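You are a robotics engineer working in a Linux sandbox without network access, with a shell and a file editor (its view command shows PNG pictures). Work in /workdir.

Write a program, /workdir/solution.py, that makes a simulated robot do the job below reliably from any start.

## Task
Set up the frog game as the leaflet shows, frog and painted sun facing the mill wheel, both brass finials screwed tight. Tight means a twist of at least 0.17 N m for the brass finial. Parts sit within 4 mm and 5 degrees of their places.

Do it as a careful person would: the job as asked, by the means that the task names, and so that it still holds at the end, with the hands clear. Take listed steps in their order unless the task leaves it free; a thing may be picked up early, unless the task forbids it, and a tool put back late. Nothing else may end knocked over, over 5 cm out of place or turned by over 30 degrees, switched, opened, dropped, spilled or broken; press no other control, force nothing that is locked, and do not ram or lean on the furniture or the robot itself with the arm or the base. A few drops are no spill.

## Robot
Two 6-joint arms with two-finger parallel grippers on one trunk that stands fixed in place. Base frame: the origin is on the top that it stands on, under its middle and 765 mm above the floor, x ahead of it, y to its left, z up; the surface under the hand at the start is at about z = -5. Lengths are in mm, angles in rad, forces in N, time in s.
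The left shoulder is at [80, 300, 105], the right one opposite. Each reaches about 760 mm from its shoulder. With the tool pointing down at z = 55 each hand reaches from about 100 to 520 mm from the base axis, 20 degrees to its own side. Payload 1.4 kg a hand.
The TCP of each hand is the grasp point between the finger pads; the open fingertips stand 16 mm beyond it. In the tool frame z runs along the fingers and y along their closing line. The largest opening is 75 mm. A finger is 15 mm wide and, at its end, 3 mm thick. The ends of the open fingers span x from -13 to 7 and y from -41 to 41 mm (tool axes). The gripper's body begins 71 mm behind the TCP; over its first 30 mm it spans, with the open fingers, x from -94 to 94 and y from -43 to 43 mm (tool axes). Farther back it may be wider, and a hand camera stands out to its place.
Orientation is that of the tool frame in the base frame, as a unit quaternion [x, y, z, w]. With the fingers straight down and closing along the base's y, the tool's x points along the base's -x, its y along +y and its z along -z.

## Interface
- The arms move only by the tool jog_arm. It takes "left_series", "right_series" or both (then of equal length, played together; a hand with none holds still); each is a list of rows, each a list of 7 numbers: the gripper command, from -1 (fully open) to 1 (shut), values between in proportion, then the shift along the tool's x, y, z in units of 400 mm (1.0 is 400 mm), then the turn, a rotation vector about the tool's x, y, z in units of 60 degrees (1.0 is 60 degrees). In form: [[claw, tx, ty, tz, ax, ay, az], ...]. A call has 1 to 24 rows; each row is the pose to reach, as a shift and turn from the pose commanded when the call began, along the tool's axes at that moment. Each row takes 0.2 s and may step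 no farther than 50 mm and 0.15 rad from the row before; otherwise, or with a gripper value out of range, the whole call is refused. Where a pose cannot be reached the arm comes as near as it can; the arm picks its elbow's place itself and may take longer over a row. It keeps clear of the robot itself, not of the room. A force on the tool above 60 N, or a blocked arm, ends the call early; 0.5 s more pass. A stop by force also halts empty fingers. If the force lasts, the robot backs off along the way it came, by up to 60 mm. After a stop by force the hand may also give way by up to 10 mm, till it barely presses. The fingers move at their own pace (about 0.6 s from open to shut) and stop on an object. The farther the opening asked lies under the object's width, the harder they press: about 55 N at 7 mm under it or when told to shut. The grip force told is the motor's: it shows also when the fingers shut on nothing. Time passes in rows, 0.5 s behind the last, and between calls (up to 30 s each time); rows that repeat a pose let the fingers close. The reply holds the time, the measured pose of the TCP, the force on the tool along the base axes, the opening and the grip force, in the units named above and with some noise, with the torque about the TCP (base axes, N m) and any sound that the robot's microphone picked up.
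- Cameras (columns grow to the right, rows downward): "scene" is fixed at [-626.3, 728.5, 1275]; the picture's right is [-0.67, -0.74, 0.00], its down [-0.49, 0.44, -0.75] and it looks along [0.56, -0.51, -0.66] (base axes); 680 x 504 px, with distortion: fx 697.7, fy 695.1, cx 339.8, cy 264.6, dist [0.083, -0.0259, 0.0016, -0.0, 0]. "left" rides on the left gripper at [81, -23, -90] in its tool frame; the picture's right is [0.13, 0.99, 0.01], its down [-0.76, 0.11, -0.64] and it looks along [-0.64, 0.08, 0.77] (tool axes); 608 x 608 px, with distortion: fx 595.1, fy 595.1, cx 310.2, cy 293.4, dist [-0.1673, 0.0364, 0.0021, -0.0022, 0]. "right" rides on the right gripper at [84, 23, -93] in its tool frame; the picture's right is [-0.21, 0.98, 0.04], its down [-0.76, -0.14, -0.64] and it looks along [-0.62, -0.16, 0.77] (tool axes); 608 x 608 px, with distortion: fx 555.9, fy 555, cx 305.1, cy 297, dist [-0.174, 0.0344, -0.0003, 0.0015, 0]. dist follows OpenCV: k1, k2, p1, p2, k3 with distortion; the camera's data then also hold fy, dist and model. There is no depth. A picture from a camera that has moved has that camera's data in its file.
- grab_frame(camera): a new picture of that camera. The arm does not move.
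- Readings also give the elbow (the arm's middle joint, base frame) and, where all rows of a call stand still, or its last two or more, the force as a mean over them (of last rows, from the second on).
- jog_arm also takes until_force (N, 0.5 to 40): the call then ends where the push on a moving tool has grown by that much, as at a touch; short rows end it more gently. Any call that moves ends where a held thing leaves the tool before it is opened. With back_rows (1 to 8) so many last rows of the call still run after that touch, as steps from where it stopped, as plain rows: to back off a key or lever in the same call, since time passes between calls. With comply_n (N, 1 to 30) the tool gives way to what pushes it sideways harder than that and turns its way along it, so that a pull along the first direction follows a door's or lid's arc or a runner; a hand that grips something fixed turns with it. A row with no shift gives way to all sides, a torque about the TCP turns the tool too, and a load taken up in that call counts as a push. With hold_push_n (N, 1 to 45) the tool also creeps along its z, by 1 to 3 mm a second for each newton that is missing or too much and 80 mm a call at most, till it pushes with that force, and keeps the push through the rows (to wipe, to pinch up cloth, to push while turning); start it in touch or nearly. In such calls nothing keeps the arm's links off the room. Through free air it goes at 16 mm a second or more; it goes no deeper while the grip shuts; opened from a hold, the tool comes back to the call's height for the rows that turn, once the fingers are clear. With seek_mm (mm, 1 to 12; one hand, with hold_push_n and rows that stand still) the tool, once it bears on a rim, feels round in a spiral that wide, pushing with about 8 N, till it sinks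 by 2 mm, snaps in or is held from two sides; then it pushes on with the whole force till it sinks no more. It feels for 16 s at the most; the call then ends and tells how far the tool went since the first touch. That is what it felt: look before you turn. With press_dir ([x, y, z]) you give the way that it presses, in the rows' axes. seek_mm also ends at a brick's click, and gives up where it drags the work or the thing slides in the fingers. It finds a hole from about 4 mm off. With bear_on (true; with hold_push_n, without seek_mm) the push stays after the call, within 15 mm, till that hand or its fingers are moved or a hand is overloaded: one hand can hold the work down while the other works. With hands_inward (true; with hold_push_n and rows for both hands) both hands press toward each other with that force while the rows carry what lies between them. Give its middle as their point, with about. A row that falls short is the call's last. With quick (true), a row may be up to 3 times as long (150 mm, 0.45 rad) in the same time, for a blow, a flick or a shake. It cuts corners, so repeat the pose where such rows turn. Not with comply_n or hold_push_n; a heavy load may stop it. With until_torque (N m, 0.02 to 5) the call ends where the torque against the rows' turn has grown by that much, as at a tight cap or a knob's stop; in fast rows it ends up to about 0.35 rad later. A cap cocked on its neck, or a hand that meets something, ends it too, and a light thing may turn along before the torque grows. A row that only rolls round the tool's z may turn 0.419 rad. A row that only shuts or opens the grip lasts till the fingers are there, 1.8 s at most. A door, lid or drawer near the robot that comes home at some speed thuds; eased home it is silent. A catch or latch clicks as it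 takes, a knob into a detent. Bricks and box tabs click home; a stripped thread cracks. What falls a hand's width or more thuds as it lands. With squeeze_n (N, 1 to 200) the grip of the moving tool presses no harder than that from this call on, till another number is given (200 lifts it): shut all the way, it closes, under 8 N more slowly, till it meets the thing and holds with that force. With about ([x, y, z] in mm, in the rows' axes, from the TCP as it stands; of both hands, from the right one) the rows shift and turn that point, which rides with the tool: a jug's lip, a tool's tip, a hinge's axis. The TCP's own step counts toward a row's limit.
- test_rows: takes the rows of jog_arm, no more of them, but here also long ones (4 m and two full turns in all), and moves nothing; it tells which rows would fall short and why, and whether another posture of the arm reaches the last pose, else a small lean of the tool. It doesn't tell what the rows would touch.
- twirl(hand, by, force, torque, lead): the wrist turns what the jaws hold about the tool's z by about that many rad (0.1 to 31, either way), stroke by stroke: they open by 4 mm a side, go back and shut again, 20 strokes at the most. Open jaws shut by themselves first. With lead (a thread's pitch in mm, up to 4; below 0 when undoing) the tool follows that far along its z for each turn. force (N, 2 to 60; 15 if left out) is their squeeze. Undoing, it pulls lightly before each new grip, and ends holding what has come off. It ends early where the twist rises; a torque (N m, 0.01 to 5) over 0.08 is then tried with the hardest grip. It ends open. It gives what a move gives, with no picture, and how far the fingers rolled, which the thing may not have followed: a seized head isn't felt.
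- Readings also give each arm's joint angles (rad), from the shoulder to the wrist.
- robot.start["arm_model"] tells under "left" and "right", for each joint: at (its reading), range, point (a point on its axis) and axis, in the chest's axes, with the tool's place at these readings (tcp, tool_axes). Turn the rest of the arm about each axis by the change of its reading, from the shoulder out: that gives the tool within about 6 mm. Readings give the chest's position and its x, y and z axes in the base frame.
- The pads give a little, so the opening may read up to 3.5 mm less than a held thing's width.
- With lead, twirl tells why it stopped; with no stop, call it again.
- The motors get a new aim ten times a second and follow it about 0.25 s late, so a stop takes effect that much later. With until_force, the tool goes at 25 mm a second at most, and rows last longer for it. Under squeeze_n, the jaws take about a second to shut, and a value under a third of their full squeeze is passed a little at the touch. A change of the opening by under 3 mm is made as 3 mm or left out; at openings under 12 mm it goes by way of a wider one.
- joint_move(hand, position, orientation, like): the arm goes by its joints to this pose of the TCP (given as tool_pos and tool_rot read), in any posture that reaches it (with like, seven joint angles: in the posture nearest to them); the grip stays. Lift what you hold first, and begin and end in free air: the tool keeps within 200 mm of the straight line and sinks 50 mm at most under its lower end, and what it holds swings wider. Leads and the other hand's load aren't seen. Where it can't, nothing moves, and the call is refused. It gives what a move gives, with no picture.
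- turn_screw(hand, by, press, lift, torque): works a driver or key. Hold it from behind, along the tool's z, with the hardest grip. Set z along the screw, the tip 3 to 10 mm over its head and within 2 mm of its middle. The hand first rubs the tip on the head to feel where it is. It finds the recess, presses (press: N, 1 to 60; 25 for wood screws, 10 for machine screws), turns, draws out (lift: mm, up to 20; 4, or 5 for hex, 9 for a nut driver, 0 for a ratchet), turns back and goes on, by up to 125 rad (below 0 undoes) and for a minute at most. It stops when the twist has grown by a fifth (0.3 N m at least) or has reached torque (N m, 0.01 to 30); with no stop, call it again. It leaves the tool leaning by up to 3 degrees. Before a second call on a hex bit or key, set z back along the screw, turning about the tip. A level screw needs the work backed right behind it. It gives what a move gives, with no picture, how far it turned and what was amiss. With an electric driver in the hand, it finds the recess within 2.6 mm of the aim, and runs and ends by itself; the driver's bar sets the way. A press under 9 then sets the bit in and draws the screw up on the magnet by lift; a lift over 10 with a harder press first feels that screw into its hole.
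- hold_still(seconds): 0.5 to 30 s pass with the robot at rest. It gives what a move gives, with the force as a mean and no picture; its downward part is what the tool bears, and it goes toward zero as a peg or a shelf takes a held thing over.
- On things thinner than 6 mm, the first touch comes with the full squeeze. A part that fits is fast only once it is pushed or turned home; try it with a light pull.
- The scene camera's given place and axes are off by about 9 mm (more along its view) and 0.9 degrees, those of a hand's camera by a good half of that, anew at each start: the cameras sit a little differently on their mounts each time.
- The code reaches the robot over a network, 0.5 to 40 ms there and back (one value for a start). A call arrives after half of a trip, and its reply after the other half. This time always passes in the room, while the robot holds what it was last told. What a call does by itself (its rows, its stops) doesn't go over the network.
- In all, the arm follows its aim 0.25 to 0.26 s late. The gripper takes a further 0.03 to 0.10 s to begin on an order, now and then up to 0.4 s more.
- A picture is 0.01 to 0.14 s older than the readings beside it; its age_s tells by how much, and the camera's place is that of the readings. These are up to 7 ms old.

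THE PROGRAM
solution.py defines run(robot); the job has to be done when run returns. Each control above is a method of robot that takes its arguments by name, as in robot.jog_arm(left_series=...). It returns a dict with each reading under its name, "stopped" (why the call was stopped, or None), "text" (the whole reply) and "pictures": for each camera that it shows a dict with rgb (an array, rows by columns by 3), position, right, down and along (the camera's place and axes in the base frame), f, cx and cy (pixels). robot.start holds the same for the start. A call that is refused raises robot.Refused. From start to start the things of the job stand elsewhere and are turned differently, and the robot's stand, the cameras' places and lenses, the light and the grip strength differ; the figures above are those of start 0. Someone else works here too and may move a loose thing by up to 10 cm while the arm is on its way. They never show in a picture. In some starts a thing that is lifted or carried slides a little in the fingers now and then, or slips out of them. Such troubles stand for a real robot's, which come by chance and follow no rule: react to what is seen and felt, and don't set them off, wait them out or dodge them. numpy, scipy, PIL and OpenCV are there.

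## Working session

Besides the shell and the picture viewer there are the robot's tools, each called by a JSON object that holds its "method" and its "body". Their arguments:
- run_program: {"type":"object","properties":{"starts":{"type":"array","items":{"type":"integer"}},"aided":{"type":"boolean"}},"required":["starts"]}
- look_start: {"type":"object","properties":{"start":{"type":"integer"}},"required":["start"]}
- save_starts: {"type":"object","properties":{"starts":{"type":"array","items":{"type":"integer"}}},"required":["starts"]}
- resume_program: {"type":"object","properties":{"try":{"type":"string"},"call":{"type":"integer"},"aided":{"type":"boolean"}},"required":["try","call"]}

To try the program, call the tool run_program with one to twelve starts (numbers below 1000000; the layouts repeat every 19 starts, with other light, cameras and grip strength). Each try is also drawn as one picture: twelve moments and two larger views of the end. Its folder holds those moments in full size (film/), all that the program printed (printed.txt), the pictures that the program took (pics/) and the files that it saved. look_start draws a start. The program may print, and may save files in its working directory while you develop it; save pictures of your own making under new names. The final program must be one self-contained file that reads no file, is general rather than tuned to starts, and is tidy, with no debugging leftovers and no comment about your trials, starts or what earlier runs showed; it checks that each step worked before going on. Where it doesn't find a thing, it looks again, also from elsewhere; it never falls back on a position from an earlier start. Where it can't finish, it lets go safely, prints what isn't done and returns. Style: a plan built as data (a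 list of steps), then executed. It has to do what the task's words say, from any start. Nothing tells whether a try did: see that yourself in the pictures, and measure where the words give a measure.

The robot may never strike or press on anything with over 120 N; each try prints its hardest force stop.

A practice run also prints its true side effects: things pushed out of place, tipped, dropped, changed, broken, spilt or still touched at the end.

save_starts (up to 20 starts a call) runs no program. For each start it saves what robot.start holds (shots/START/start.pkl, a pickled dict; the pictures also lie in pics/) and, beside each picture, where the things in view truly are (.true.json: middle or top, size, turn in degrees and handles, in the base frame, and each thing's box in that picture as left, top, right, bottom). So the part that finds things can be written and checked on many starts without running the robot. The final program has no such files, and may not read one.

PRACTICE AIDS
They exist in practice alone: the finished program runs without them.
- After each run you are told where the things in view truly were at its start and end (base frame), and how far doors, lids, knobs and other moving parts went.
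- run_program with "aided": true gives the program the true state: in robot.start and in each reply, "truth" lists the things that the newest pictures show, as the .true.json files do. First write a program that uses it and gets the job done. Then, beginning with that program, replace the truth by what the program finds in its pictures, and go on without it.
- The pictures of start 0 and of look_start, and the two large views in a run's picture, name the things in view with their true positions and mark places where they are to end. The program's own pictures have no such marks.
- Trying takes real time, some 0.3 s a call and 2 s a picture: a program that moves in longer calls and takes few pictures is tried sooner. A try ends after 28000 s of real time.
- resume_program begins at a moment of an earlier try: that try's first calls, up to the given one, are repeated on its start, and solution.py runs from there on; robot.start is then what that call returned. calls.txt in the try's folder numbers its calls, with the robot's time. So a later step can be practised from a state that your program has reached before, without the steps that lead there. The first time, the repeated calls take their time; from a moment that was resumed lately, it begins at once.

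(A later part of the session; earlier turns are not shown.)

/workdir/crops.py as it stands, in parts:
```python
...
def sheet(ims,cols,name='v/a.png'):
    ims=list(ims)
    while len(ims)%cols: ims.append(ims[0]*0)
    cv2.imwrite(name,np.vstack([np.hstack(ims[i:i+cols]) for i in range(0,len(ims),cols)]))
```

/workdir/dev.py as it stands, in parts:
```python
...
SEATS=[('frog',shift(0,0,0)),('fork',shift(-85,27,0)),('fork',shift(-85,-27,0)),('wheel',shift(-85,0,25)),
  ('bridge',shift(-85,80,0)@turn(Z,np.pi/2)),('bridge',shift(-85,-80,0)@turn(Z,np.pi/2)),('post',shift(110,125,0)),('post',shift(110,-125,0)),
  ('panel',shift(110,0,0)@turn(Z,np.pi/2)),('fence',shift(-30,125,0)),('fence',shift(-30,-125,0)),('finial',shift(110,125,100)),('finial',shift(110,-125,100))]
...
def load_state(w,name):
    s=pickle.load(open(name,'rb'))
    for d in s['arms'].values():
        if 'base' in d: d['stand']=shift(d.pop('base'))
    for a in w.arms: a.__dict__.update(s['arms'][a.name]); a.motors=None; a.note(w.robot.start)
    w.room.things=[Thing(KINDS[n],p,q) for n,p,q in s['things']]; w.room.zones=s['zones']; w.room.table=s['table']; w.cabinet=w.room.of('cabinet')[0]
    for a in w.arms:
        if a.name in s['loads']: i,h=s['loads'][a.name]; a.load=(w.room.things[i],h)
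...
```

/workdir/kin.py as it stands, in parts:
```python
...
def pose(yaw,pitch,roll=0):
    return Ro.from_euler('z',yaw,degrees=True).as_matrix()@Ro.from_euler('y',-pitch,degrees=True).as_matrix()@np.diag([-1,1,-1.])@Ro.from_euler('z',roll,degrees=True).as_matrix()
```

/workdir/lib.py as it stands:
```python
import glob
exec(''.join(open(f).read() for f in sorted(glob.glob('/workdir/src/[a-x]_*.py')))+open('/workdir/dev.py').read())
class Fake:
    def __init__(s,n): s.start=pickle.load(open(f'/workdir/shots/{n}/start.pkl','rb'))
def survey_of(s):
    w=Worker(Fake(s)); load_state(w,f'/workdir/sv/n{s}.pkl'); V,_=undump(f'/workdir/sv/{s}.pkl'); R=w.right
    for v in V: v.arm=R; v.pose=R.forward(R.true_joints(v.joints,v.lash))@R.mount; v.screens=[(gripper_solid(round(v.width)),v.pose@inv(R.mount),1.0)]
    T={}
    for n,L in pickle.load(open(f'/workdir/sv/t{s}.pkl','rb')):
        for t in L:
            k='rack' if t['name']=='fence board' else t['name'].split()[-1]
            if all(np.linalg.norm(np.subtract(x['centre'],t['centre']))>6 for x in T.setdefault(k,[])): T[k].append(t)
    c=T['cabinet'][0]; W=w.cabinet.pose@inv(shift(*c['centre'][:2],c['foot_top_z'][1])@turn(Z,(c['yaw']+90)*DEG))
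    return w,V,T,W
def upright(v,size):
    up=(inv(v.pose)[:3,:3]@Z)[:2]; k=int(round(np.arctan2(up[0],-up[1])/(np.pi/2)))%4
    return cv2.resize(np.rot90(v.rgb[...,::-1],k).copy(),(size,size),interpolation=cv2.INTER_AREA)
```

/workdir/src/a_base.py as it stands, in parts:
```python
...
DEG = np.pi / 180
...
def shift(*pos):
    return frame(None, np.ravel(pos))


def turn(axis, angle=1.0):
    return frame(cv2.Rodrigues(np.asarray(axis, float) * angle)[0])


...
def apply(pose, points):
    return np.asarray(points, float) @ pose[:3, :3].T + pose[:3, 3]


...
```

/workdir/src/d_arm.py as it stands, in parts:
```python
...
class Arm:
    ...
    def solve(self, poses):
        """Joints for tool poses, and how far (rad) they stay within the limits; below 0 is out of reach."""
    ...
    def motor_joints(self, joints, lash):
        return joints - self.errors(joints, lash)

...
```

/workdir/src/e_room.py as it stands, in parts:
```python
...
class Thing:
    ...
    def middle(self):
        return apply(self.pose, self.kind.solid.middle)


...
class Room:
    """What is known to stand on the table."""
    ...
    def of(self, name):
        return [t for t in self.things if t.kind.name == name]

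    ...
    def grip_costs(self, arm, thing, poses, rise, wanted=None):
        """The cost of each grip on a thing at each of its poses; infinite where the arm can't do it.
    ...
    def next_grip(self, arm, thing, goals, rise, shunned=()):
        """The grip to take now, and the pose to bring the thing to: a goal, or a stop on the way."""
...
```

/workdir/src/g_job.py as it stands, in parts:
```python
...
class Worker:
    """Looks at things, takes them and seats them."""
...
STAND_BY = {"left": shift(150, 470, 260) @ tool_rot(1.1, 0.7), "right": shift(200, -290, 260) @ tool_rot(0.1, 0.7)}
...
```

```bash
cd /workdir; cat src/b_solid.py; grep -n "^def \|^class \|^    def \|^[A-Z_]* = " src/b_cam.py; cat t27.py
```

```text
# ---------------------------------------------------------------- shapes

def block(x, y, z):
    return np.array(list(itertools.product(x, y, z)), float)


def tiers(*levels):
    """Oblongs (half length, half width, height) around the z axis."""
    return np.vstack([block((-a, a), (-b, b), (z,)) for a, b, z in levels])


def lathe(*levels, sides=24):
    """Circles (radius, height) around the z axis."""
    a = np.arange(sides) * 2 * np.pi / sides
    return np.vstack([np.c_[r * np.cos(a), r * np.sin(a), np.full(sides, z)] for r, z in levels])


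def egg(centre, radii, pitch=0.0):
    ball = lathe(*[(np.sin(a), np.cos(a)) for a in (np.arange(7) + 0.5) * np.pi / 7], sides=14) * 1.015
    return apply(shift(centre) @ turn(Y, pitch), ball * radii)


def slab(outline, low, high):
    """An outline in x and z, drawn out along y."""
    return np.array([(x, y, z) for x, z in outline for y in (low, high)], float)


def mirrored(piece, axis):
    return [piece, piece * (1 - 2 * axis)]


class Solid:
    """A union of convex pieces, each given by its corners, with points along its edges."""

    def __init__(self, pieces, step=2.0):
        self.pieces = pieces
        self.corners = np.vstack(pieces)
        planes, edges, first = [], [], 0
        for piece in pieces:
            hull = ConvexHull(piece)
            planes.append(np.unique(hull.equations.round(4) + 0.0, axis=0))
            for i, k in itertools.product(range(len(hull.simplices)), range(3)):
                j = hull.neighbors[i, k]
                if j > i and hull.equations[i, :3] @ hull.equations[j, :3] < 0.9999:
                    a, b = first + np.delete(hull.simplices[i], k)
                    length = np.linalg.norm(self.corners[a] - self.corners[b])
                    count = int(length / step + 0.5) or 1
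                    edges += [(a, b, (n + 0.5) / count, length / count, *hull.equations[i, :3], *hull.equations[j, :3])
                              for n in range(count)]
            first += len(piece)
        self.planes = np.vstack(planes).astype(np.float32)
        self.starts = np.cumsum([0] + [len(p) for p in planes[:-1]])
        edges = np.array(edges)
        a, b = self.corners[edges[:, 0].astype(int)], self.corners[edges[:, 1].astype(int)]
        points, one, two = a + edges[:, 2:3] * (b - a), edges[:, 4:7], edges[:, 7:10]
        bare = np.all([self.distance(points + 0.1 * unit(way)) > 0.01
                       for way in (one + two, one - 0.4 * two, two - 0.4 * one)], 0)
        self.points, self.along, self.length = points[bare], unit(b - a)[bare], edges[bare, 3]
        self.one, self.two = one[bare], two[bare]
        self.sharp = (self.one * self.two).sum(1) < 0.75
        self.edges = edges[bare]
        self.middle = (self.corners.min(0) + self.corners.max(0)) / 2
        self.radius = np.linalg.norm(self.corners - self.middle, axis=1).max()

    def distance(self, points):
        """No more than the distance of points from the surface; below 0 inside."""
        height = points.astype(np.float32) @ self.planes[:, :3].T + self.planes[:, 3]
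        return np.maximum.reduceat(height, self.starts, -1).min(-1)

    def hides(self, points, eye, margin=-0.15):
        """Whether the solid, grown by `margin`, lies between points and an eye."""
        way = unit(eye - points)
        ahead = ((self.middle - points) * way).sum(1).clip(0)
        near = np.linalg.norm(points + ahead[:, None] * way - self.middle, axis=1) < self.radius + 2 * abs(margin)
        hidden = np.zeros(len(points), bool)
        if near.any():
            height = points[near].astype(np.float32) @ self.planes[:, :3].T + self.planes[:, 3] - np.float32(margin)
            slope = way[near].astype(np.float32) @ self.planes[:, :3].T
            cut = -height / np.where(np.abs(slope) < 1e-6, 1e-6, slope)
            entry = np.maximum.reduceat(np.where(slope < -1e-6, cut, 0), self.starts, 1)
            leave = np.minimum.reduceat(np.where(slope < -1e-6, np.inf, cut), self.starts, 1)
            within = entry < np.linalg.norm(eye - points[near], axis=1)[:, None]
            hidden[near] = ((leave > np.maximum(entry, 0)) & within).any(1)
        return hidden

    def outline(self, eye):
        """The edge points that show from an eye, and which of them lie on a rim."""
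        way = eye - self.points
        one, two = (way * self.one).sum(1) > 0, (way * self.two).sum(1) > 0
        shown = np.flatnonzero((one != two) | (one & self.sharp))
        shown = shown[~self.hides(self.points[shown], eye)]
        return shown, (one != two)[shown]

    @functools.cache
    def sketch(self, side):
        """A fixed number of edge points, spread evenly over the outline that shows from one side."""
        side = unit(np.array(side))
        shown, rim = self.outline(self.middle + (250 + 3 * self.radius) * side)
        total = np.cumsum(self.length[shown] * np.linalg.norm(np.cross(self.along[shown], side), axis=1) * (0.5 + rim))
        return shown[np.searchsorted(total, (np.arange(48) + 0.5) / 48 * total[-1])]


def edge_profiles(view, uv, normal, offsets):
    """How sharply the colour changes across edge points, at offsets along their normals."""
    line = uv[:, None] + np.r_[offsets[0] - 0.7, offsets, offsets[-1] + 0.7][None, :, None] * normal[:, None]
    aside = 1.5 * normal[:, None, ::-1] * [1, -1]
    colour = sum(sample(view.tones, line + k * aside) for k in (-1, 0, 1)) / 3
    return np.linalg.norm(colour[:, 2:] - colour[:, :-2], axis=2) / 1.4


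def shown_edges(view, solid, pose, screens):
    """The solid's edge points that a view shows past the (solid, pose, margin) in `screens`."""
    eye = view.pose[:3, 3]
    index, rim = solid.outline(apply(inv(pose), eye))
    seen = inv(view.pose) @ pose
    local = apply(seen, solid.points[index])
    keep = view.inside(view.pixels(local), 6) & (local[:, 2] > 20)
    for other, placed, margin in screens:
        back = inv(placed)
        keep[keep] = ~other.hides(apply(back @ pose, solid.points[index[keep]]), apply(back, eye), margin)
    index, rim, local = index[keep], rim[keep], local[keep]
    along = solid.along[index] @ seen[:3, :3].T
    uv, normal = pixel_normals(view, local, along, (solid.one + solid.two)[index] @ seen[:3, :3].T)
    weight = solid.length[index] * np.linalg.norm(np.cross(along, unit(local)), axis=1) * np.where(rim, 1.0, 0.5)
    return index, uv, normal, weight


@dataclass
class Fit:
    pose: np.ndarray
    score: float
    shown: float
    info: np.ndarray = None
    slips: np.ndarray = None

    @property
    def weight(self):
        """The score, marked down where little of the outline showed."""
        return self.score * self.shown / (self.shown + 40)


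def fit_solid(views, solid, pose, doubt, screens=(), reaches=(8, 5, 3, 2, 2), wobble=0.6, start=None):
    """Refines a pose on the edges in several views.

    `doubt` is a 6 x 6 matrix whose columns are the twists by which `pose` may be off, and
    each view may be off sideways by `wobble` mm.  The score is the share of the outline
    that the pictures bear out; `shown` is the outline's length in all views.
    """
    count = len(views)
    free, slips = np.zeros(6), np.zeros((count, 2))
    if start is not None:
        step = inv(pose) @ start
        free = np.linalg.lstsq(doubt, np.r_[step[:3, 3], rotvec(step)], rcond=1e-6)[0]
    scales = [wobble * v.focal[0] / np.linalg.norm(v.pose[:3, 3] - pose[:3, 3]) for v in views]
    for reach in reaches:
        placed, rows = pose @ twist(doubt @ free), []
        offsets = np.arange(-np.ceil(reach / 0.7) - 1, np.ceil(reach / 0.7) + 1.1) * 0.7
        for k, view in enumerate(views):
            index, uv, normal, weight = shown_edges(view, solid, placed, [*screens, *view.screens])
            if len(index) < 4:
                continue
            strength = edge_profiles(view, uv + scales[k] * slips[k], normal, offsets)
            found, height, _ = peak(strength, offsets, np.exp(-0.9 * (offsets / reach) ** 2) / np.sqrt(strength + 0.02))
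            seen = inv(view.pose) @ placed
            grad = pose_jacobian(view, apply(seen, solid.points[index]), normal)[:, :3] @ seen[:3, :3]
            jac = np.zeros((len(index), 6 + 2 * count))
            jac[:, :6] = np.c_[grad, np.cross(solid.points[index], grad)] @ doubt
            jac[:, 6 + 2 * k:8 + 2 * k] = scales[k] * normal
            rows.append((jac, found, weight, np.clip((height - view.grain) / (2 * view.grain), 0, 1)))
        if not rows:
            return Fit(placed, 0.0, 0.0, np.eye(6), slips)
        jac, found, weight, trust = (np.concatenate(r) for r in zip(*rows))
        now, step = np.r_[free, slips.ravel()], np.zeros(6 + 2 * count)
        for _ in range(4):
            pull = weight * trust / (1 + (3 * (jac @ step - found) / reach) ** 2) / reach
            info = (jac.T * pull) @ jac + np.eye(len(now))
            step = np.linalg.solve(info, (jac.T * pull) @ found - now)
        free, slips = free + step[:6], slips + step[6:].reshape(-1, 2)
    agree = trust * np.exp(-0.5 * ((jac @ step - found) / 0.9) ** 2)
    return Fit(pose @ twist(doubt @ free), (weight * agree).sum() / weight.sum(), weight.sum(), info[:6, :6],
               slips * np.array(scales)[:, None])


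def sweep(view, maps, scale, solid, poses, shifts):
    """How much a view speaks for each of several poses of a solid, each shifted in several ways."""
    seen = inv(view.pose) @ poses
    sides = np.rint(8 * unit(inv(seen)[:, :3, 3] - solid.middle)).astype(int)
    index = np.array([solid.sketch(tuple(side)) for side in sides.tolist()])
    turned = np.swapaxes(seen[:, :3, :3], 1, 2)
    local = solid.points[index] @ turned + seen[:, None, :3, 3]
    middle = local.mean((0, 1))
    moves = view.pixels(middle + shifts @ view.pose[:3, :3]) - view.pixels(middle)
    return match(maps, view.pixels(local) / scale, np.cross(local, solid.along[index] @ turned), moves / scale)


def find_solid(views, solid, poses, span, doubt, screens=(), wobble=0.15):
    """Like fit_solid, for a solid that may lie as far as `span` mm off any of several poses, along each axis."""
    poses, scale = np.reshape(poses, (-1, 4, 4)), int(span / 4) + 1
    shifts = block(*[np.linspace(-span, span, 2 * min(int(2 * span), 8) + 1)] * 3)
    total = -0.02 * (shifts ** 2).sum(1) / span ** 2 + np.zeros((len(poses), 1))
    for view in views:
        total += sweep(view, view.edge_maps(scale, view.open_map()), scale, solid, poses, shifts)
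    starts = [shift(shifts[total[k].argmax()]) @ poses[k] for k in np.argsort(-total.max(1))[:4]]
    reaches = (4 * scale, 3 * scale, 3, 2, 2)
    return max((fit_solid(views, solid, start, doubt, screens, reaches, wobble) for start in starts), key=lambda f: f.weight)
7:class View:
10:    def __init__(self, picture, arm=None):
27:    def image(self):
33:    def tones(self):
41:    def grain(self):
48:    def open_map(self, screens=()):
57:    def edge_maps(self, scale, clear=1.0):
76:    def pixels(self, local):
88:    def project(self, points):
91:    def inside(self, uv, border=3):
94:    def rays(self, uv):
100:    def on_level(self, uv, z):
105:def sample(image, uv, border=cv2.BORDER_REPLICATE):
111:def slants(normal):
115:def match(maps, uv, normal, moves):
124:def pixel_normals(view, local, along, outward):
133:def pose_jacobian(view, local, normal):
140:def peak(strength, offsets, weight):
153:CABINET_HALF = (127.0, 142.0)
154:CABINET_HEIGHT = 62.0
155:RINGS = [(-85, -80), (-85, 0), (-85, 80), (-10, -80), (-10, 80), (65, -80), (65, 0), (65, 80)]
158:def cabinet_edges():
162:    def circle(x, y, r, z, count, kind):
166:    def oblong(x, y, a, b, count, kind):
186:CABINET_EDGES = cabinet_edges()
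189:def fit_cabinet(view, seen, reaches, doubt=(30.0, 0.1), bare=True):
219:def green_patch(view, level):
228:def guess_cabinet(view, seen, span=230):
from mfit import *
import lib,io
for s in map(int,sys.argv[1:]):
    w,V,T,W=survey_of(s); room=w.room; R=w.right; t0=time.time(); F=Finder(room,V); out=[s]; lib.LOG=io.StringIO()
    def note(t):
        out.append('MISS' if t is None else '%s %s/%d'%(t.kind.name[:3],lib.LOG.getvalue().split('\n')[-2].split()[2],min([np.linalg.norm(t.middle-apply(W,x['centre'])) for x in T.get(t.kind.name,[])]+[999]))); return t
    for K in (KINDS['board'],LADEN_RACK):
        sp=room.spots(R,TILE)
        for t in room.things: sp=sp[(np.abs(apply(inv(t.pose),sp)[:,:2])>t.kind.bounds[0,1,:2]+[130,95]).any(1)]
        rack=note(F.find_fixture(K,sp))
    for name,place in RACK_PLACES: note(F.find_at(name,rack.pose@place))
    P=room.of('panel')[0]; v=sun_side(V,P.pose,room.screens(P.middle,[P])); P.pose=P.pose@turn(Z,np.pi*(v<0)); out.append('sun %d %d'%(v,np.cos(heading(P.pose)-(T['panel'][0]['yaw']+180)*DEG)>0))
    note(F.find_fixture(KINDS['leaflet'],apply(w.cabinet.pose,block((170,210,250),(-240,-200,-160),(-62,)))))
    sp=room.spots(R,TILE); sp=sp[(np.abs(apply(inv(room.of('board')[0].pose),sp)[:,:2])<(300,260)).all(1)]
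    for name in ('wheel','frog','bridge','bridge','finial','finial','fork','fork'): note(F.find_part(name,sp))
    w.robot.n=0; save_state(w,f'sv/d{s}.pkl'); print(*out,int(time.time()-t0),flush=True)
```

```bash
cd /workdir; cat ex9.py; echo -----; cat ex10.py; echo ----; cat ex11.py; echo ---; cat ex12.py; cat t8.py; cat par.sh
```

```text
SQ=4
def main(robot):
    w=resumed(robot,'021_start0/s3.pkl'); R,L=w.arms; cab=w.cabinet.pose; room=w.room
    held,lam,R.droop=pickle.load(open('/workdir/runs/021_start0/s3b.pkl','rb')); seat=cab@SEATS[8][1]; th=R.load[0]; M=np.array([0,0,117.])
    def leaning(theta,h): return seat@shift(0,0,h)@turn(X,-theta)
    def tool(theta,h):
        c=np.array([leaning(theta,h)@about(M,turn(X,-l*DEG))@inv(held) for l in np.arange(0,55,.5)]); k=(R.solve(c)[1]>.05).argmax(); return c[k],k/2
    def see(tag,theta,h,r):
        V=w.anchored([w.picture(R),w.picture(L)])
        f=max((find_solid(V,th.kind.solid,leaning(theta+d*DEG,hh),6,spread(3,3),w.screens([th])) for d in(-5,0,5) for hh in (h,h-10,0)),key=lambda f:f.score); o=inv(seat)@f.pose
        trace(tag,theta/DEG,h,'|',f.score,o[:3,3],rotvec(o)/DEG,'w',R.width,r['right_gripper_force'],'tcp',(inv(f.pose)@R.tool)[:3,3],R.force,[l for l in r['text'].split('\n') if 'sound' in l or 'hear' in l],r['stopped'])
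    for h in (103,99,95,92):
        r=w.line(R,leaning(lam,h)@inv(held),2); trace(h,(inv(seat)@R.tool@held)[:3,3])
    see('down',lam,95,r)
    r=R.shake(leaning(lam,92)@inv(held)); see('shaken',lam,95,r)
    r=R.grip(0,squeeze_n=SQ); see('eased',lam,95,r)
    for stage in ([(20,93),(16,93)],[(12,92),(8,90)],[(5,88),(2,84)],[(0,78),(0,70)],[(0,60),(0,50),(0,40)],[(0,30),(0,20),(0,10)],[(0,3),(0,-3)]):
        T=[tool(t*DEG,h) for t,h in stage]; r=R.follow(R.solve([t[0] for t in T])[0],3.); see('lean%.0f'%T[-1][1],stage[-1][0]*DEG,stage[-1][1],r)
    w.let_go(R,14); see('end',0,0,r); th.pose=seat; th.seat=SEATS[8][1]; w.travel_to(L,shift(150,470,260)@tool_rot(1.1,.7)); save_state(w,'s4.pkl')
-----
def main(robot):
    w=resumed(robot,'017_start0/s1.pkl'); R,L=w.arms; cab=w.cabinet.pose; room=w.room
    th=max(room.of('finial'),key=lambda t:t.pose[0,3]); K=th.kind; goal=cab@SEATS[11][1]
    w.examine(R,th)
    az=lambda p:np.arctan2(*(p[:2,3]-R.base[:2])[::-1])
    G=lambda yaw:shift(0,0,20)@tool_rot(yaw,45*DEG)@shift(0,0,-PAD)
    th.pose=shift(th.pose[:3,3]); goal=shift(goal[:3,3])
    ys=np.arange(-90,91,5)*DEG+az(th.pose); J,m=R.solve(np.array([th.pose@G(y) for y in ys])); c=room.clearance(R,J,37,skip=[th]); c2=room.clearance(R,R.solve(np.array([th.pose@G(y)@shift(0,0,-36) for y in ys]))[0],37,skip=[th]); trace(c,c2,m)
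    a0=ys[np.where(m>.1,np.minimum(c,c2).clip(None,8)+m,-99).argmax()]; K.grips[0]=G(a0); w.take(R,th,0)
    ys=np.arange(-90,91,2)*DEG+az(goal); ok=R.solve(np.array([shift(0,0,22)@goal@G(y) for y in ys]))[1]>.06; lo,hi=ys[ok][[0,-1]]; trace('range',(lo-az(goal))/DEG,(hi-az(goal))/DEG)
    P=goal@turn(Z,hi-a0); w.travel_to(R,shift(0,0,22)@P@inv(R.load[1])); views=[w.sight_load(R)]; views=views*w.register(views[0])
    for k in range(2): views.append(w.look(L,apply(goal,[-20,-10,-40]),260,views,[w.cabinet,*room.of('post')],.25))
    held=w.locate_load(R,views,R.load[1],6)
    for k in range(4):
        R.settle(shift(0,0,15)@P@inv(held),held[:3,3],.7,3); held=w.locate_load(R,[w.picture(R),w.picture(L)],held,1.)
        off=inv(goal)@R.tool@held; trace('hover',off[:3,3],off[:2,2]/DEG)
        if np.hypot(*off[:2,3])<.6: break
    def see(tag,r):
        V=w.anchored([w.picture(L)]); w.picture(R)
        f=max((fit_solid(V,K.solid,goal@shift(0,0,h),spread((.5,.5,2),(2,2,.1)),w.screens([th]),wobble=.1) for h in (0,3,6,9)),key=lambda f:f.score); o=inv(goal)@f.pose
        trace(tag,f.score,o[:3,3],o[:2,2]/DEG,'pad',apply(inv(goal)@R.tool,PAD*Z),'lag',rotvec(R.commanded@inv(R.read))/DEG,'w',R.width,r['right_gripper_force'],R.torque,[l for l in r['text'].split('\n') if 'sound' in l or 'hear' in l],r['stopped'])
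        return o[2,3]
    for h in (12,10,7,4):
        r=w.line(R,shift(0,0,h)@P@inv(held),2); R.trim(shift(0,0,h)@P@inv(held),held[:3,3],np.full(3,.5*(h>9))); trace(h,(inv(goal)@R.tool@held)[:3,3])
    h=see('on',r); save_state(w,'s5.pkl'); pickle.dump((held,P,lo,hi,R.droop),open('s5b.pkl','wb'))
    T=lambda h,a:shift(0,0,h)@P@turn(Z,a)@inv(held); A=np.linspace(0,lo-hi,40)
    for stroke in range(16):
        R.grip(0,squeeze_n=8)
        r=R.follow(R.solve([T(h-3,a) for a in A])[0],30.); see('turned',r)
        R.grip(34); r=R.follow(R.solve([T(h-.5,a) for a in A[::-1]])[0],44.); h=see(' back',r)
    save_state(w,'s6.pkl')
----
def main(robot):
    w=resumed(robot,'026_start0/s6.pkl'); R,L=w.arms; cab=w.cabinet.pose; room=w.room; th=R.load[0]; K=th.kind
    held,P,lo,hi,R.droop=pickle.load(open('/workdir/runs/026_start0/s5b.pkl','rb')); goal=shift(P[:3,3])
    def yaw():
        T=truth_of(robot.grab_frame(camera='left')); t=max(T['finial'],key=lambda t:t['centre'][2]); return t['yaw'],t['centre'][2],[p['yaw'] for p in T['post']],T['cabinet'][0]['yaw']
    def see(tag,r):
        trace(tag,yaw(),'lag',rotvec(R.commanded@inv(R.read))/DEG,'strain',R.strain/DEG,'w',R.width,r['right_gripper_force'],R.torque,R.force,[l for l in r['text'].split('\n') if 'sound' in l or 'hear' in l],r['stopped'])
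    T=lambda h,a:shift(0,0,h)@P@turn(Z,a)@inv(held); A=np.linspace(0,lo-hi,40); h=2.8
    for stroke in range(14):
        R.grip(0,squeeze_n=8)
        r=R.follow(R.solve([T(h-3,a) for a in A])[0],30.); see('turned',r)
        R.grip(34); r=R.follow(R.solve([T(h-2,a) for a in A[::-1]])[0],44.); h=max(h-.235,0)
    R.follow(R.solve([T(-2,a) for a in A[:10]])[0],44.); R.shake(T(-2,A[9]))
    save_state(w,'s7.pkl')
    r=R.grip(0,squeeze_n=200); see('firm',r)
    for k in range(1,22):
        r=R.follow(R.solve([T(-2,A[9]-k*2*DEG)])[0],5.); see('tight %d'%(2*k),r)
    R.relax(); R.grip(34); see('end',r)
---
def main(robot):
    t=time.time(); w=Worker(robot); w.calibrate(); KEPT.clear(); trace('t',time.time()-t,robot.n)
    V=w.survey(w.right.base,999); KEPT.clear(); trace('t',time.time()-t,robot.n); dump('survey.pkl',V); w.stand_by(w.right); save_state(w,'s0.pkl')
from lib import *
import sys
for s in map(int,sys.argv[1:]):
    F=Fake(s); R,L=Arm(F,'right'),Arm(F,'left'); room,cab=truth_room([R,L],saved_truth(s)); out=[]; t0=time.time()
    for name,seat in SEATS:
        c=[t for t in room.of(name) if t.seat is None]
        if not c: continue
        th=c[0]; K=th.kind; goals=np.array([cab@seat@t for t in K.twins]); txt=name[:3]+':'
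        try:
            for hop in range(4):
                g,P,done=room.next_grip(R,th,goals,K.depth+8)
                a=np.arccos(-(th.pose@K.grips[g])[2,2])/DEG; b=np.arccos(-(P@K.grips[g])[2,2])/DEG
                txt+='%d[%.0f/%.0f]'%(K.widths[g],a,b); th.pose=P
                if done: break
        except Trouble as e: txt+='XX'+('pick' if 'where' in str(e) else 'goal')
        th.pose=goals[0]; th.seat=seat; out.append(txt)
    print(s,' '.join(out),'%.0fs'%(time.time()-t0))
export OMP_NUM_THREADS=1 OPENBLAS_NUM_THREADS=1; (python3 $1 0 1 2 3 4 5 6 7 8 9 >/tmp/o1 2>&1 & python3 $1 10 11 12 13 14 15 16 17 18 >/tmp/o2 2>&1; wait); cat /tmp/o1 /tmp/o2 | grep -v STATE
```

View /workdir/start0/pics/000_scene.png

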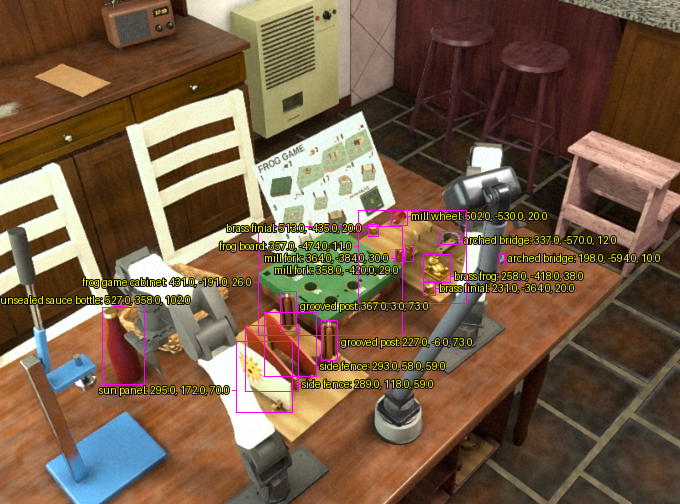

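```bash
cd /workdir; cat ex8.py; sed -n 150,217p src/b_cam.py; ls runs | tr '\n' ' '; ls v | tr '\n' ' '; cat vw.py crops.py
```

```text
def main(robot):
    w=resumed(robot,'017_start0/s1.pkl'); R,L=w.arms; cab=w.cabinet.pose; room=w.room
    th=room.of('panel')[0]; th.pose=th.pose@turn(Z,np.pi); K=th.kind
    w.examine(R,th)
    M=np.array([0,0,117.]); opts=[(abs(l)+.4*abs(t),l,t,about(M,turn(X,l*DEG))@g[0]) for l in range(-40,41,2) for t in range(-40,41,5) for g in pinches([M],Y,6,-Z,[t])]
    G=th.pose@np.array([o[3] for o in opts]); m=R.solve(np.array([G,G@shift(0,0,-30),shift(0,0,25)@G]))[1].min(0)
    k=np.where(m>.06,[o[0] for o in opts],1e3).argmin(); trace('pick',opts[k][:3],m[k]); g=opts[k][3]
    w.travel_to(L,shift(150,470,260)@tool_rot(1.1,.7)); R.set_width(30); trace(room.clearance(R,R.solve(th.pose@g@shift(0,0,-30))[0],30)); w.travel_to(R,th.pose@g@shift(0,0,-30)); R.shake(th.pose@g@shift(0,0,-30))
    fit=fit_solid([w.picture(R)],K.solid,th.pose,spread(.8,.5),w.screens([th]),wobble=.1); trace('take',fit.score,fit.pose[:3,3]-th.pose[:3,3]); th.pose=fit.pose
    w.line(R,th.pose@g); trace('at',(inv(th.pose@g)@R.tool)[:3,3])
    r=R.grip(0,squeeze_n=200); trace('shut',R.width,r['right_gripper_force'],r['time_s']); r=R.grip(0); trace('shut',R.width,r['right_gripper_force'],r['time_s']); w.picture(R)
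    r=w.line(R,shift(0,0,25)@th.pose@g,5); trace('lifted',R.width,r['right_gripper_force']); w.picture(R)
    r=R.grip(0,squeeze_n=200); trace('firm',R.width,r['right_gripper_force']); w.picture(R)
    R.load=(th,inv(about(M,turn(X,-opts[k][1]*DEG))@g)); w.sight_load(R)
    save_state(w,'s2.pkl')
    seat=cab@SEATS[8][1]; held=R.load[1]
    def leaning(theta,h): return seat@shift(0,0,h)@turn(X,-theta)
    lam=next(l for l in np.arange(0,50)*DEG if R.solve(leaning(l,114)@inv(held))[1]>.06); trace('lam',lam/DEG)
    w.travel_to(R,leaning(lam,112)@inv(held)); views=[w.sight_load(R)]; views=views*w.register(views[0])
    for k in range(2): views.append(w.look(L,apply(cab,[90,40,60]),330,views,[w.cabinet],.25))
    held=w.locate_load(R,views,R.load[1],6)
    for p in room.of('post'):
        f=find_solid(w.anchored(views),p.kind.solid,p.pose,1,spread((.3,.3,.1),(.1,.1,1.5)),w.screens([p]),.1); trace('post',f.score,f.shown,(inv(cab)@f.pose)[:3,3],rotvec(f.pose@inv(p.pose))/DEG)
    for k in range(3):
        R.settle(leaning(lam,107)@inv(held),held[:3,3],.7,3); held=w.locate_load(R,[w.picture(R),w.picture(L)],held,1.5)
        off=inv(leaning(lam,107))@R.tool@held; trace('hover',off[:3,3],rotvec(off)/DEG)
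        if abs(off[0,3])<.5: break
    save_state(w,'s3.pkl'); pickle.dump((held,lam,R.droop),open('s3b.pkl','wb'))

# ---------------------------------------------------------------- the cabinet

CABINET_HALF = (127.0, 142.0)
CABINET_HEIGHT = 62.0
RINGS = [(-85, -80), (-85, 0), (-85, 80), (-10, -80), (-10, 80), (65, -80), (65, 0), (65, 80)]


def cabinet_edges():
    """Points on the edges of the top, their outward normals and their kind."""
    rows = []

    def circle(x, y, r, z, count, kind):
        for a in np.arange(count) * 2 * np.pi / count:
            rows.append((x + r * np.cos(a), y + r * np.sin(a), z, np.cos(a), np.sin(a), 0, kind))

    def oblong(x, y, a, b, count, kind):
        for side, u in itertools.product((-1, 1), (np.arange(count) + 0.5) / count * 1.6 - 0.8):
            rows.append((x + u * a, y + side * b, 0, 0, side, 0, kind))
            rows.append((x + side * a, y + u * b, 0, side, 0, 0, kind))

    for x, y in RINGS:
        circle(x, y, 19.3, 0, 28, 1)
        circle(x, y, 16.7, 0.35, 28, 2)
    oblong(0, 0, 12.05, 8.1, 7, 0)
    for side in (-1, 1):
        oblong(-85, 27 * side, 5.1, 4.1, 4, 0)
        oblong(-30, 125 * side, 15.85, 3.35, 6, 0)
        oblong(110, 125 * side, 8.05, 8.05, 6, 0)
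        for y in (56, 104):
            circle(-85, y * side, 3.2, 0, 10, 0)
    oblong(0, 0, *CABINET_HALF, 40, 3)
    rows = np.array(rows, float)
    return rows[:, :3], rows[:, 3:6], rows[:, 6].astype(int)


CABINET_EDGES = cabinet_edges()


def fit_cabinet(view, seen, reaches, doubt=(30.0, 0.1), bare=True):
    """Refines `seen`, the cabinet's pose in the camera's frame, on the `bare` edges of its top.

    The camera may be off by `doubt` (mm, rad).  Gives the pose, the count of edge points
    that agree and the count in view.
    """
    points, outward, kind = CABINET_EDGES
    prior, first, off = np.diag(np.repeat(doubt, 3) ** -2.0), seen, np.zeros(6)
    for reach in reaches:
        local = apply(seen, points)
        uv, normal = pixel_normals(view, local, np.cross(Z, outward) @ seen[:3, :3].T, outward @ seen[:3, :3].T)
        shown = view.inside(uv) & (local[:, 2] > 30) & bare
        offsets = np.arange(-reach - 1, reach + 1.01, 0.5)
        line = sample(view.image, uv[:, None] + offsets[None, :, None] * normal[:, None])
        step, level = line[:, 2:] - line[:, :-2], line[:, 1:-1].mean(2) + 0.15
        strength = np.choose(kind[:, None], [step[..., 1], 0.6 * step[..., 1] - step[..., 0], step[..., 0],
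                                             np.linalg.norm(step, axis=2)]).clip(0)
        found, height, i = peak(strength, offsets[1:-1], np.exp(-0.8 * (offsets[1:-1] / reach) ** 2))
        trust = np.clip(height / level[np.arange(len(i)), i] / 0.08, 0, 1) ** 2 * shown
        target = uv + found[:, None] * normal
        for _ in range(3):
            local = apply(seen, points)
            miss = ((view.pixels(local) - target) * normal).sum(1) * shown
            jac = pose_jacobian(view, local, normal) * shown[:, None]
            weight = trust / (1 + (4 * miss / reach) ** 2) * 2 / reach
            off = off - np.linalg.solve((jac.T * weight) @ jac + prior, (jac.T * weight) @ miss + prior @ off)
            seen = twist(off) @ first
    return seen, (trust * (np.abs(miss) < 0.9)).sum(), shown.sum()

002_start1 003_start0 005_start0 006_start17 007_start17 008_start0 008_start15 008_start7 009_start2 010_start0 010_start8 011_start5 012_start5 013_start5 014_start0 015_start0 016_start0 017_start0 018_start0 019_start0 020_start0 021_start0 022_start0 023_start0 024_start0 025_start0 026_start0 027_start0 028_start1 028_start2 028_start3 028_start4 029_start3 030_start3 030_start4 031_start0 031_start1 031_start12 031_start14 031_start2 031_start6 031_start8 031_start9 032_start10 032_start11 032_start13 032_start15 032_start16 032_start17 032_start18 032_start5 032_start7 a.png from mfit import *
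V,kw=undump(f'runs/{sys.argv[1]}/views.pkl'); size=int(sys.argv[2]); ims=[]
for i in map(int,sys.argv[3:]):
    v=V[i]; up=(inv(v.pose)[:3,:3]@Z)[:2]; k=int(round(np.arctan2(up[0],-up[1])/(np.pi/2)))%4
    ims.append(cv2.resize(np.rot90(v.rgb[...,::-1],k).copy(),(size,size),interpolation=cv2.INTER_AREA))
sheet(ims,min(len(ims),1500//size))
from lib import *
def crop(v,c,rad,size=300,gamma=.8):
    u=v.project(np.array(c,float)); d=np.linalg.norm(np.array(c)-v.pose[:3,3]); r=rad*v.focal[0]/d
    up=v.project(np.array(c,float)+Z*10)-u; a=np.arctan2(up[1],up[0])+np.pi/2
    s=2*r/size; M=np.array([[s*np.cos(a),-s*np.sin(a),0],[s*np.sin(a),s*np.cos(a),0]]); M[:,2]=u-M[:,:2]@[size/2,size/2]
    im=cv2.warpAffine(v.rgb[...,::-1].copy(),M,(size,size),flags=cv2.INTER_CUBIC|cv2.WARP_INVERSE_MAP)
    Mi=cv2.invertAffineTransform(M)
    return (255*(im/255.)**gamma).astype(np.uint8),lambda uv:uv@Mi[:,:2].T+Mi[:,2]
def sheet(ims,cols,name='v/a.png'):
    ims=list(ims)
    while len(ims)%cols: ims.append(ims[0]*0)
    cv2.imwrite(name,np.vstack([np.hstack(ims[i:i+cols]) for i in range(0,len(ims),cols)]))
```

```bash
cd /workdir; cat >> lib.py <<'E'
def room_of(s):
    w=Worker(Fake(s)); load_state(w,f'/workdir/sv/d{s}.pkl'); w.room.zones=Room([]).zones
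    for a in w.arms: a.motors=a.motor_joints(a.solve(STAND_BY[a.name])[0],0)
    return w
E
cat > t8.py <<'E'
from lib import *
for s in map(int,sys.argv[1:]):
    w=room_of(s); room=w.room; R=w.right; cab=w.cabinet.pose; out=[]; t0=time.time()
    for name,seat in SEATS:
        c=[t for t in room.of(name) if t.seat is None]
        if not c: continue
        th=c[0]; K=th.kind; goals=np.array([cab@seat@t for t in K.twins]); txt=name[:3]+'%d:'%np.linalg.norm(th.middle[:2]-R.base[:2])
        try:
            for hop in range(4):
                g,P,done=room.next_grip(R,th,goals,min(K.depth,28)+8)
                a=np.arccos(-(th.pose@K.grips[g])[2,2])/DEG; b=np.arccos(-(P@K.grips[g])[2,2])/DEG
                txt+='[%.0f/%.0f]'%(a,b); th.pose=P
                if done: break
        except Trouble as e: txt+='XX'+('pick' if 'where' in str(e) else 'goal')
        th.pose=goals[0]; th.seat=seat
        if name!='panel' and (hop or 'XX' in txt or name=='fence'): out.append(txt)
    print(s,' '.join(out),'%.0fs'%(time.time()-t0))
E
sh par.sh t8.py
```

```text
0 fro228:[1/0][10/10] bri324:[13/0][40/50] bri386:[1/0][40/50] fen424:[30/30] fen473:[40/40] 2s
1 fro525:XXpick bri388:XXgoal bri533:XXpick fen426:[30/30] fen474:[40/40] 1s
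2 fro343:[1/0][20/20] bri436:[2/0][40/50] fen458:[40/40] fen500:[40/40] fin509:XXgoal 3s
3 fro216:[10/10][10/10] bri350:[1/0][40/50] fen378:[30/30] fen417:[30/30] fin511:XXpick 1s
4 fro188:[0/0][10/10] bri371:[0/0][40/50] fen354:[30/30] fen399:[30/30] fin482:XXpick 1s
5 bri393:[41/40][40/50] fen458:[40/40] fen509:[40/40] 1s
6 fro204:[19/20][10/10] whe490:[35/33][7/20] bri447:[30/30][40/50] bri381:[45/40][40/50] fen369:[30/30] fen412:[30/30] 2s
7 bri409:[40/40][40/50] bri375:[41/40][40/50] fen471:[40/40] fen516:[40/40] fin499:XXgoal 3s
8 fro335:[3/0][20/20] whe521:[42/33][7/20] bri365:[12/0][40/50] bri456:XXgoal fen467:[40/40] fen506:[40/40] 2s
9 fro219:[1/40][10/10] whe603:XXpick bri423:[40/40][40/50] fen422:[30/30] fen465:[30/30] 1s
10 fro228:[2/0][10/10] bri394:[30/30][40/50] fen424:[30/30] fen471:[30/30] 1s
11 whe528:[31/27][7/20] bri287:[40/40][40/50] fen432:[30/30] fen477:[40/40] 1s
12 fro557:[30/30][10/10] fen381:[30/30] fen426:[30/30] 1s
13 bri502:XXgoal fen398:[30/30] fen437:[30/30] 1s
14 bri369:XXgoal bri419:XXgoal fen343:[30/30] fen390:[30/30] 0s
15 bri501:[21/20][40/50] fen383:[30/30] fen427:[30/30] 1s
16 whe537:[40/41][7/20] bri304:[12/0][40/50] fen503:[40/40] fen544:[50/50] fin427:XXgoal 3s
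17 bri486:[11/10][40/50] fen436:[30/30] fen487:[40/40] 1s
18 fro581:[30/30][10/10] whe490:[31/27][7/20] bri350:[12/0][40/50] bri384:[20/20][40/50] fen422:[30/30] fen465:[40/40] 2s
```

```bash
cd /workdir; cat > t32.py <<'E'
from mfit import *
ims=[]
for s,name,d in [(1,'frog',525),(1,'bridge',388),(1,'bridge',533),(2,'finial',509),(3,'finial',511),(4,'finial',482),(7,'finial',499),(8,'bridge',456),(9,'wheel',603),(13,'bridge',502),(14,'bridge',369),(14,'bridge',419),(16,'finial',427)]:
    w=room_of(s); room=w.room; R=w.right
    th=min(room.of(name),key=lambda t:abs(np.linalg.norm(t.middle[:2]-R.base[:2])-d)); K=th.kind
    az=np.arctan2(*(th.middle[:2]-R.base[:2])[::-1]); P=turn(Z,-az)@th.pose
    G=th.pose@K.grips; m=R.solve(np.array([G,G@shift(0,0,-36),shift(0,0,20)@G]))[1].min(0)
    c=room.grip_costs(R,th,[th.pose],20)[0]
    print(s,name,d,'az%.0f'%(az/DEG),'x',P[:3,0],'z',P[:3,2],'h%.0f'%(th.middle[2]-room.table),'reach',(m>.04).sum(),'clear',np.isfinite(c).sum(),np.unique(K.widths[np.isfinite(c)]))
    im=np.full((300,300,3),255,np.uint8); M=turn(Z,-az)@shift(-th.middle)
    for t in sorted(room.things,key=lambda t:t.kind.name not in BEARERS):
        for p in t.kind.solid.pieces:
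            q=apply(M@t.pose,p); q=(150-q[:,[1,0]]*1.3).astype(np.int32); cv2.polylines(im,[cv2.convexHull(q)],True,(0,0,255) if t is th else (90,90,90))
    cv2.putText(im,f'{s} {name}',(5,15),0,.5,(255,0,0)); ims.append(cv2.copyMakeBorder(im,1,1,1,1,0))
sheet(ims,5)
E
python3 t32.py
```

```text
1 frog 525 az-30 x [ 0.12  0.99 -0.01] z [0.   0.01 1.  ] h43 reach 0 clear 0 []
1 bridge 388 az-67 x [ 0.6 -0.8  0. ] z [ 0.8   0.6  -0.01] h17 reach 20 clear 8 [9]
1 bridge 533 az-38 x [-0.81 -0.59 -0.  ] z [ 0.59 -0.81  0.02] h16 reach 4 clear 0 []
2 finial 509 az-15 x [-0.99  0.13 -0.03] z [-0.02  0.01  1.  ] h23 reach 102 clear 17 [25]
3 finial 511 az-32 x [ 0.03 -0.14 -0.99] z [ 0.92  0.39 -0.02] h11 reach 0 clear 0 []
4 finial 482 az-29 x [-0.01 -0.13 -0.99] z [ 0.91  0.4  -0.06] h11 reach 0 clear 0 []
7 finial 499 az-12 x [-0.97 -0.24  0.01] z [ 0.01 -0.    1.  ] h25 reach 103 clear 26 [25]
8 bridge 456 az-27 x [-0.37 -0.93 -0.  ] z [ 0.93 -0.37  0.  ] h14 reach 10 clear 4 [9]
9 wheel 603 az-34 x [ 0.83  0.53 -0.15] z [0.13 0.08 0.99] h18 reach 55 clear 0 []
13 bridge 502 az-44 x [-0.01 -1.    0.  ] z [ 1.   -0.01  0.  ] h17 reach 7 clear 4 [9]
14 bridge 369 az-95 x [-0.45 -0.87 -0.22] z [ 0.89 -0.44 -0.07] h15 reach 24 clear 12 [ 9 58]
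14 bridge 419 az-76 x [ 0.74  0.67 -0.  ] z [-0.67  0.74 -0.01] h16 reach 68 clear 25 [ 9 58]
16 finial 427 az-17 x [0.97 0.25 0.  ] z [-0.01  0.01  1.  ] h25 reach 189 clear 103 [25]
```

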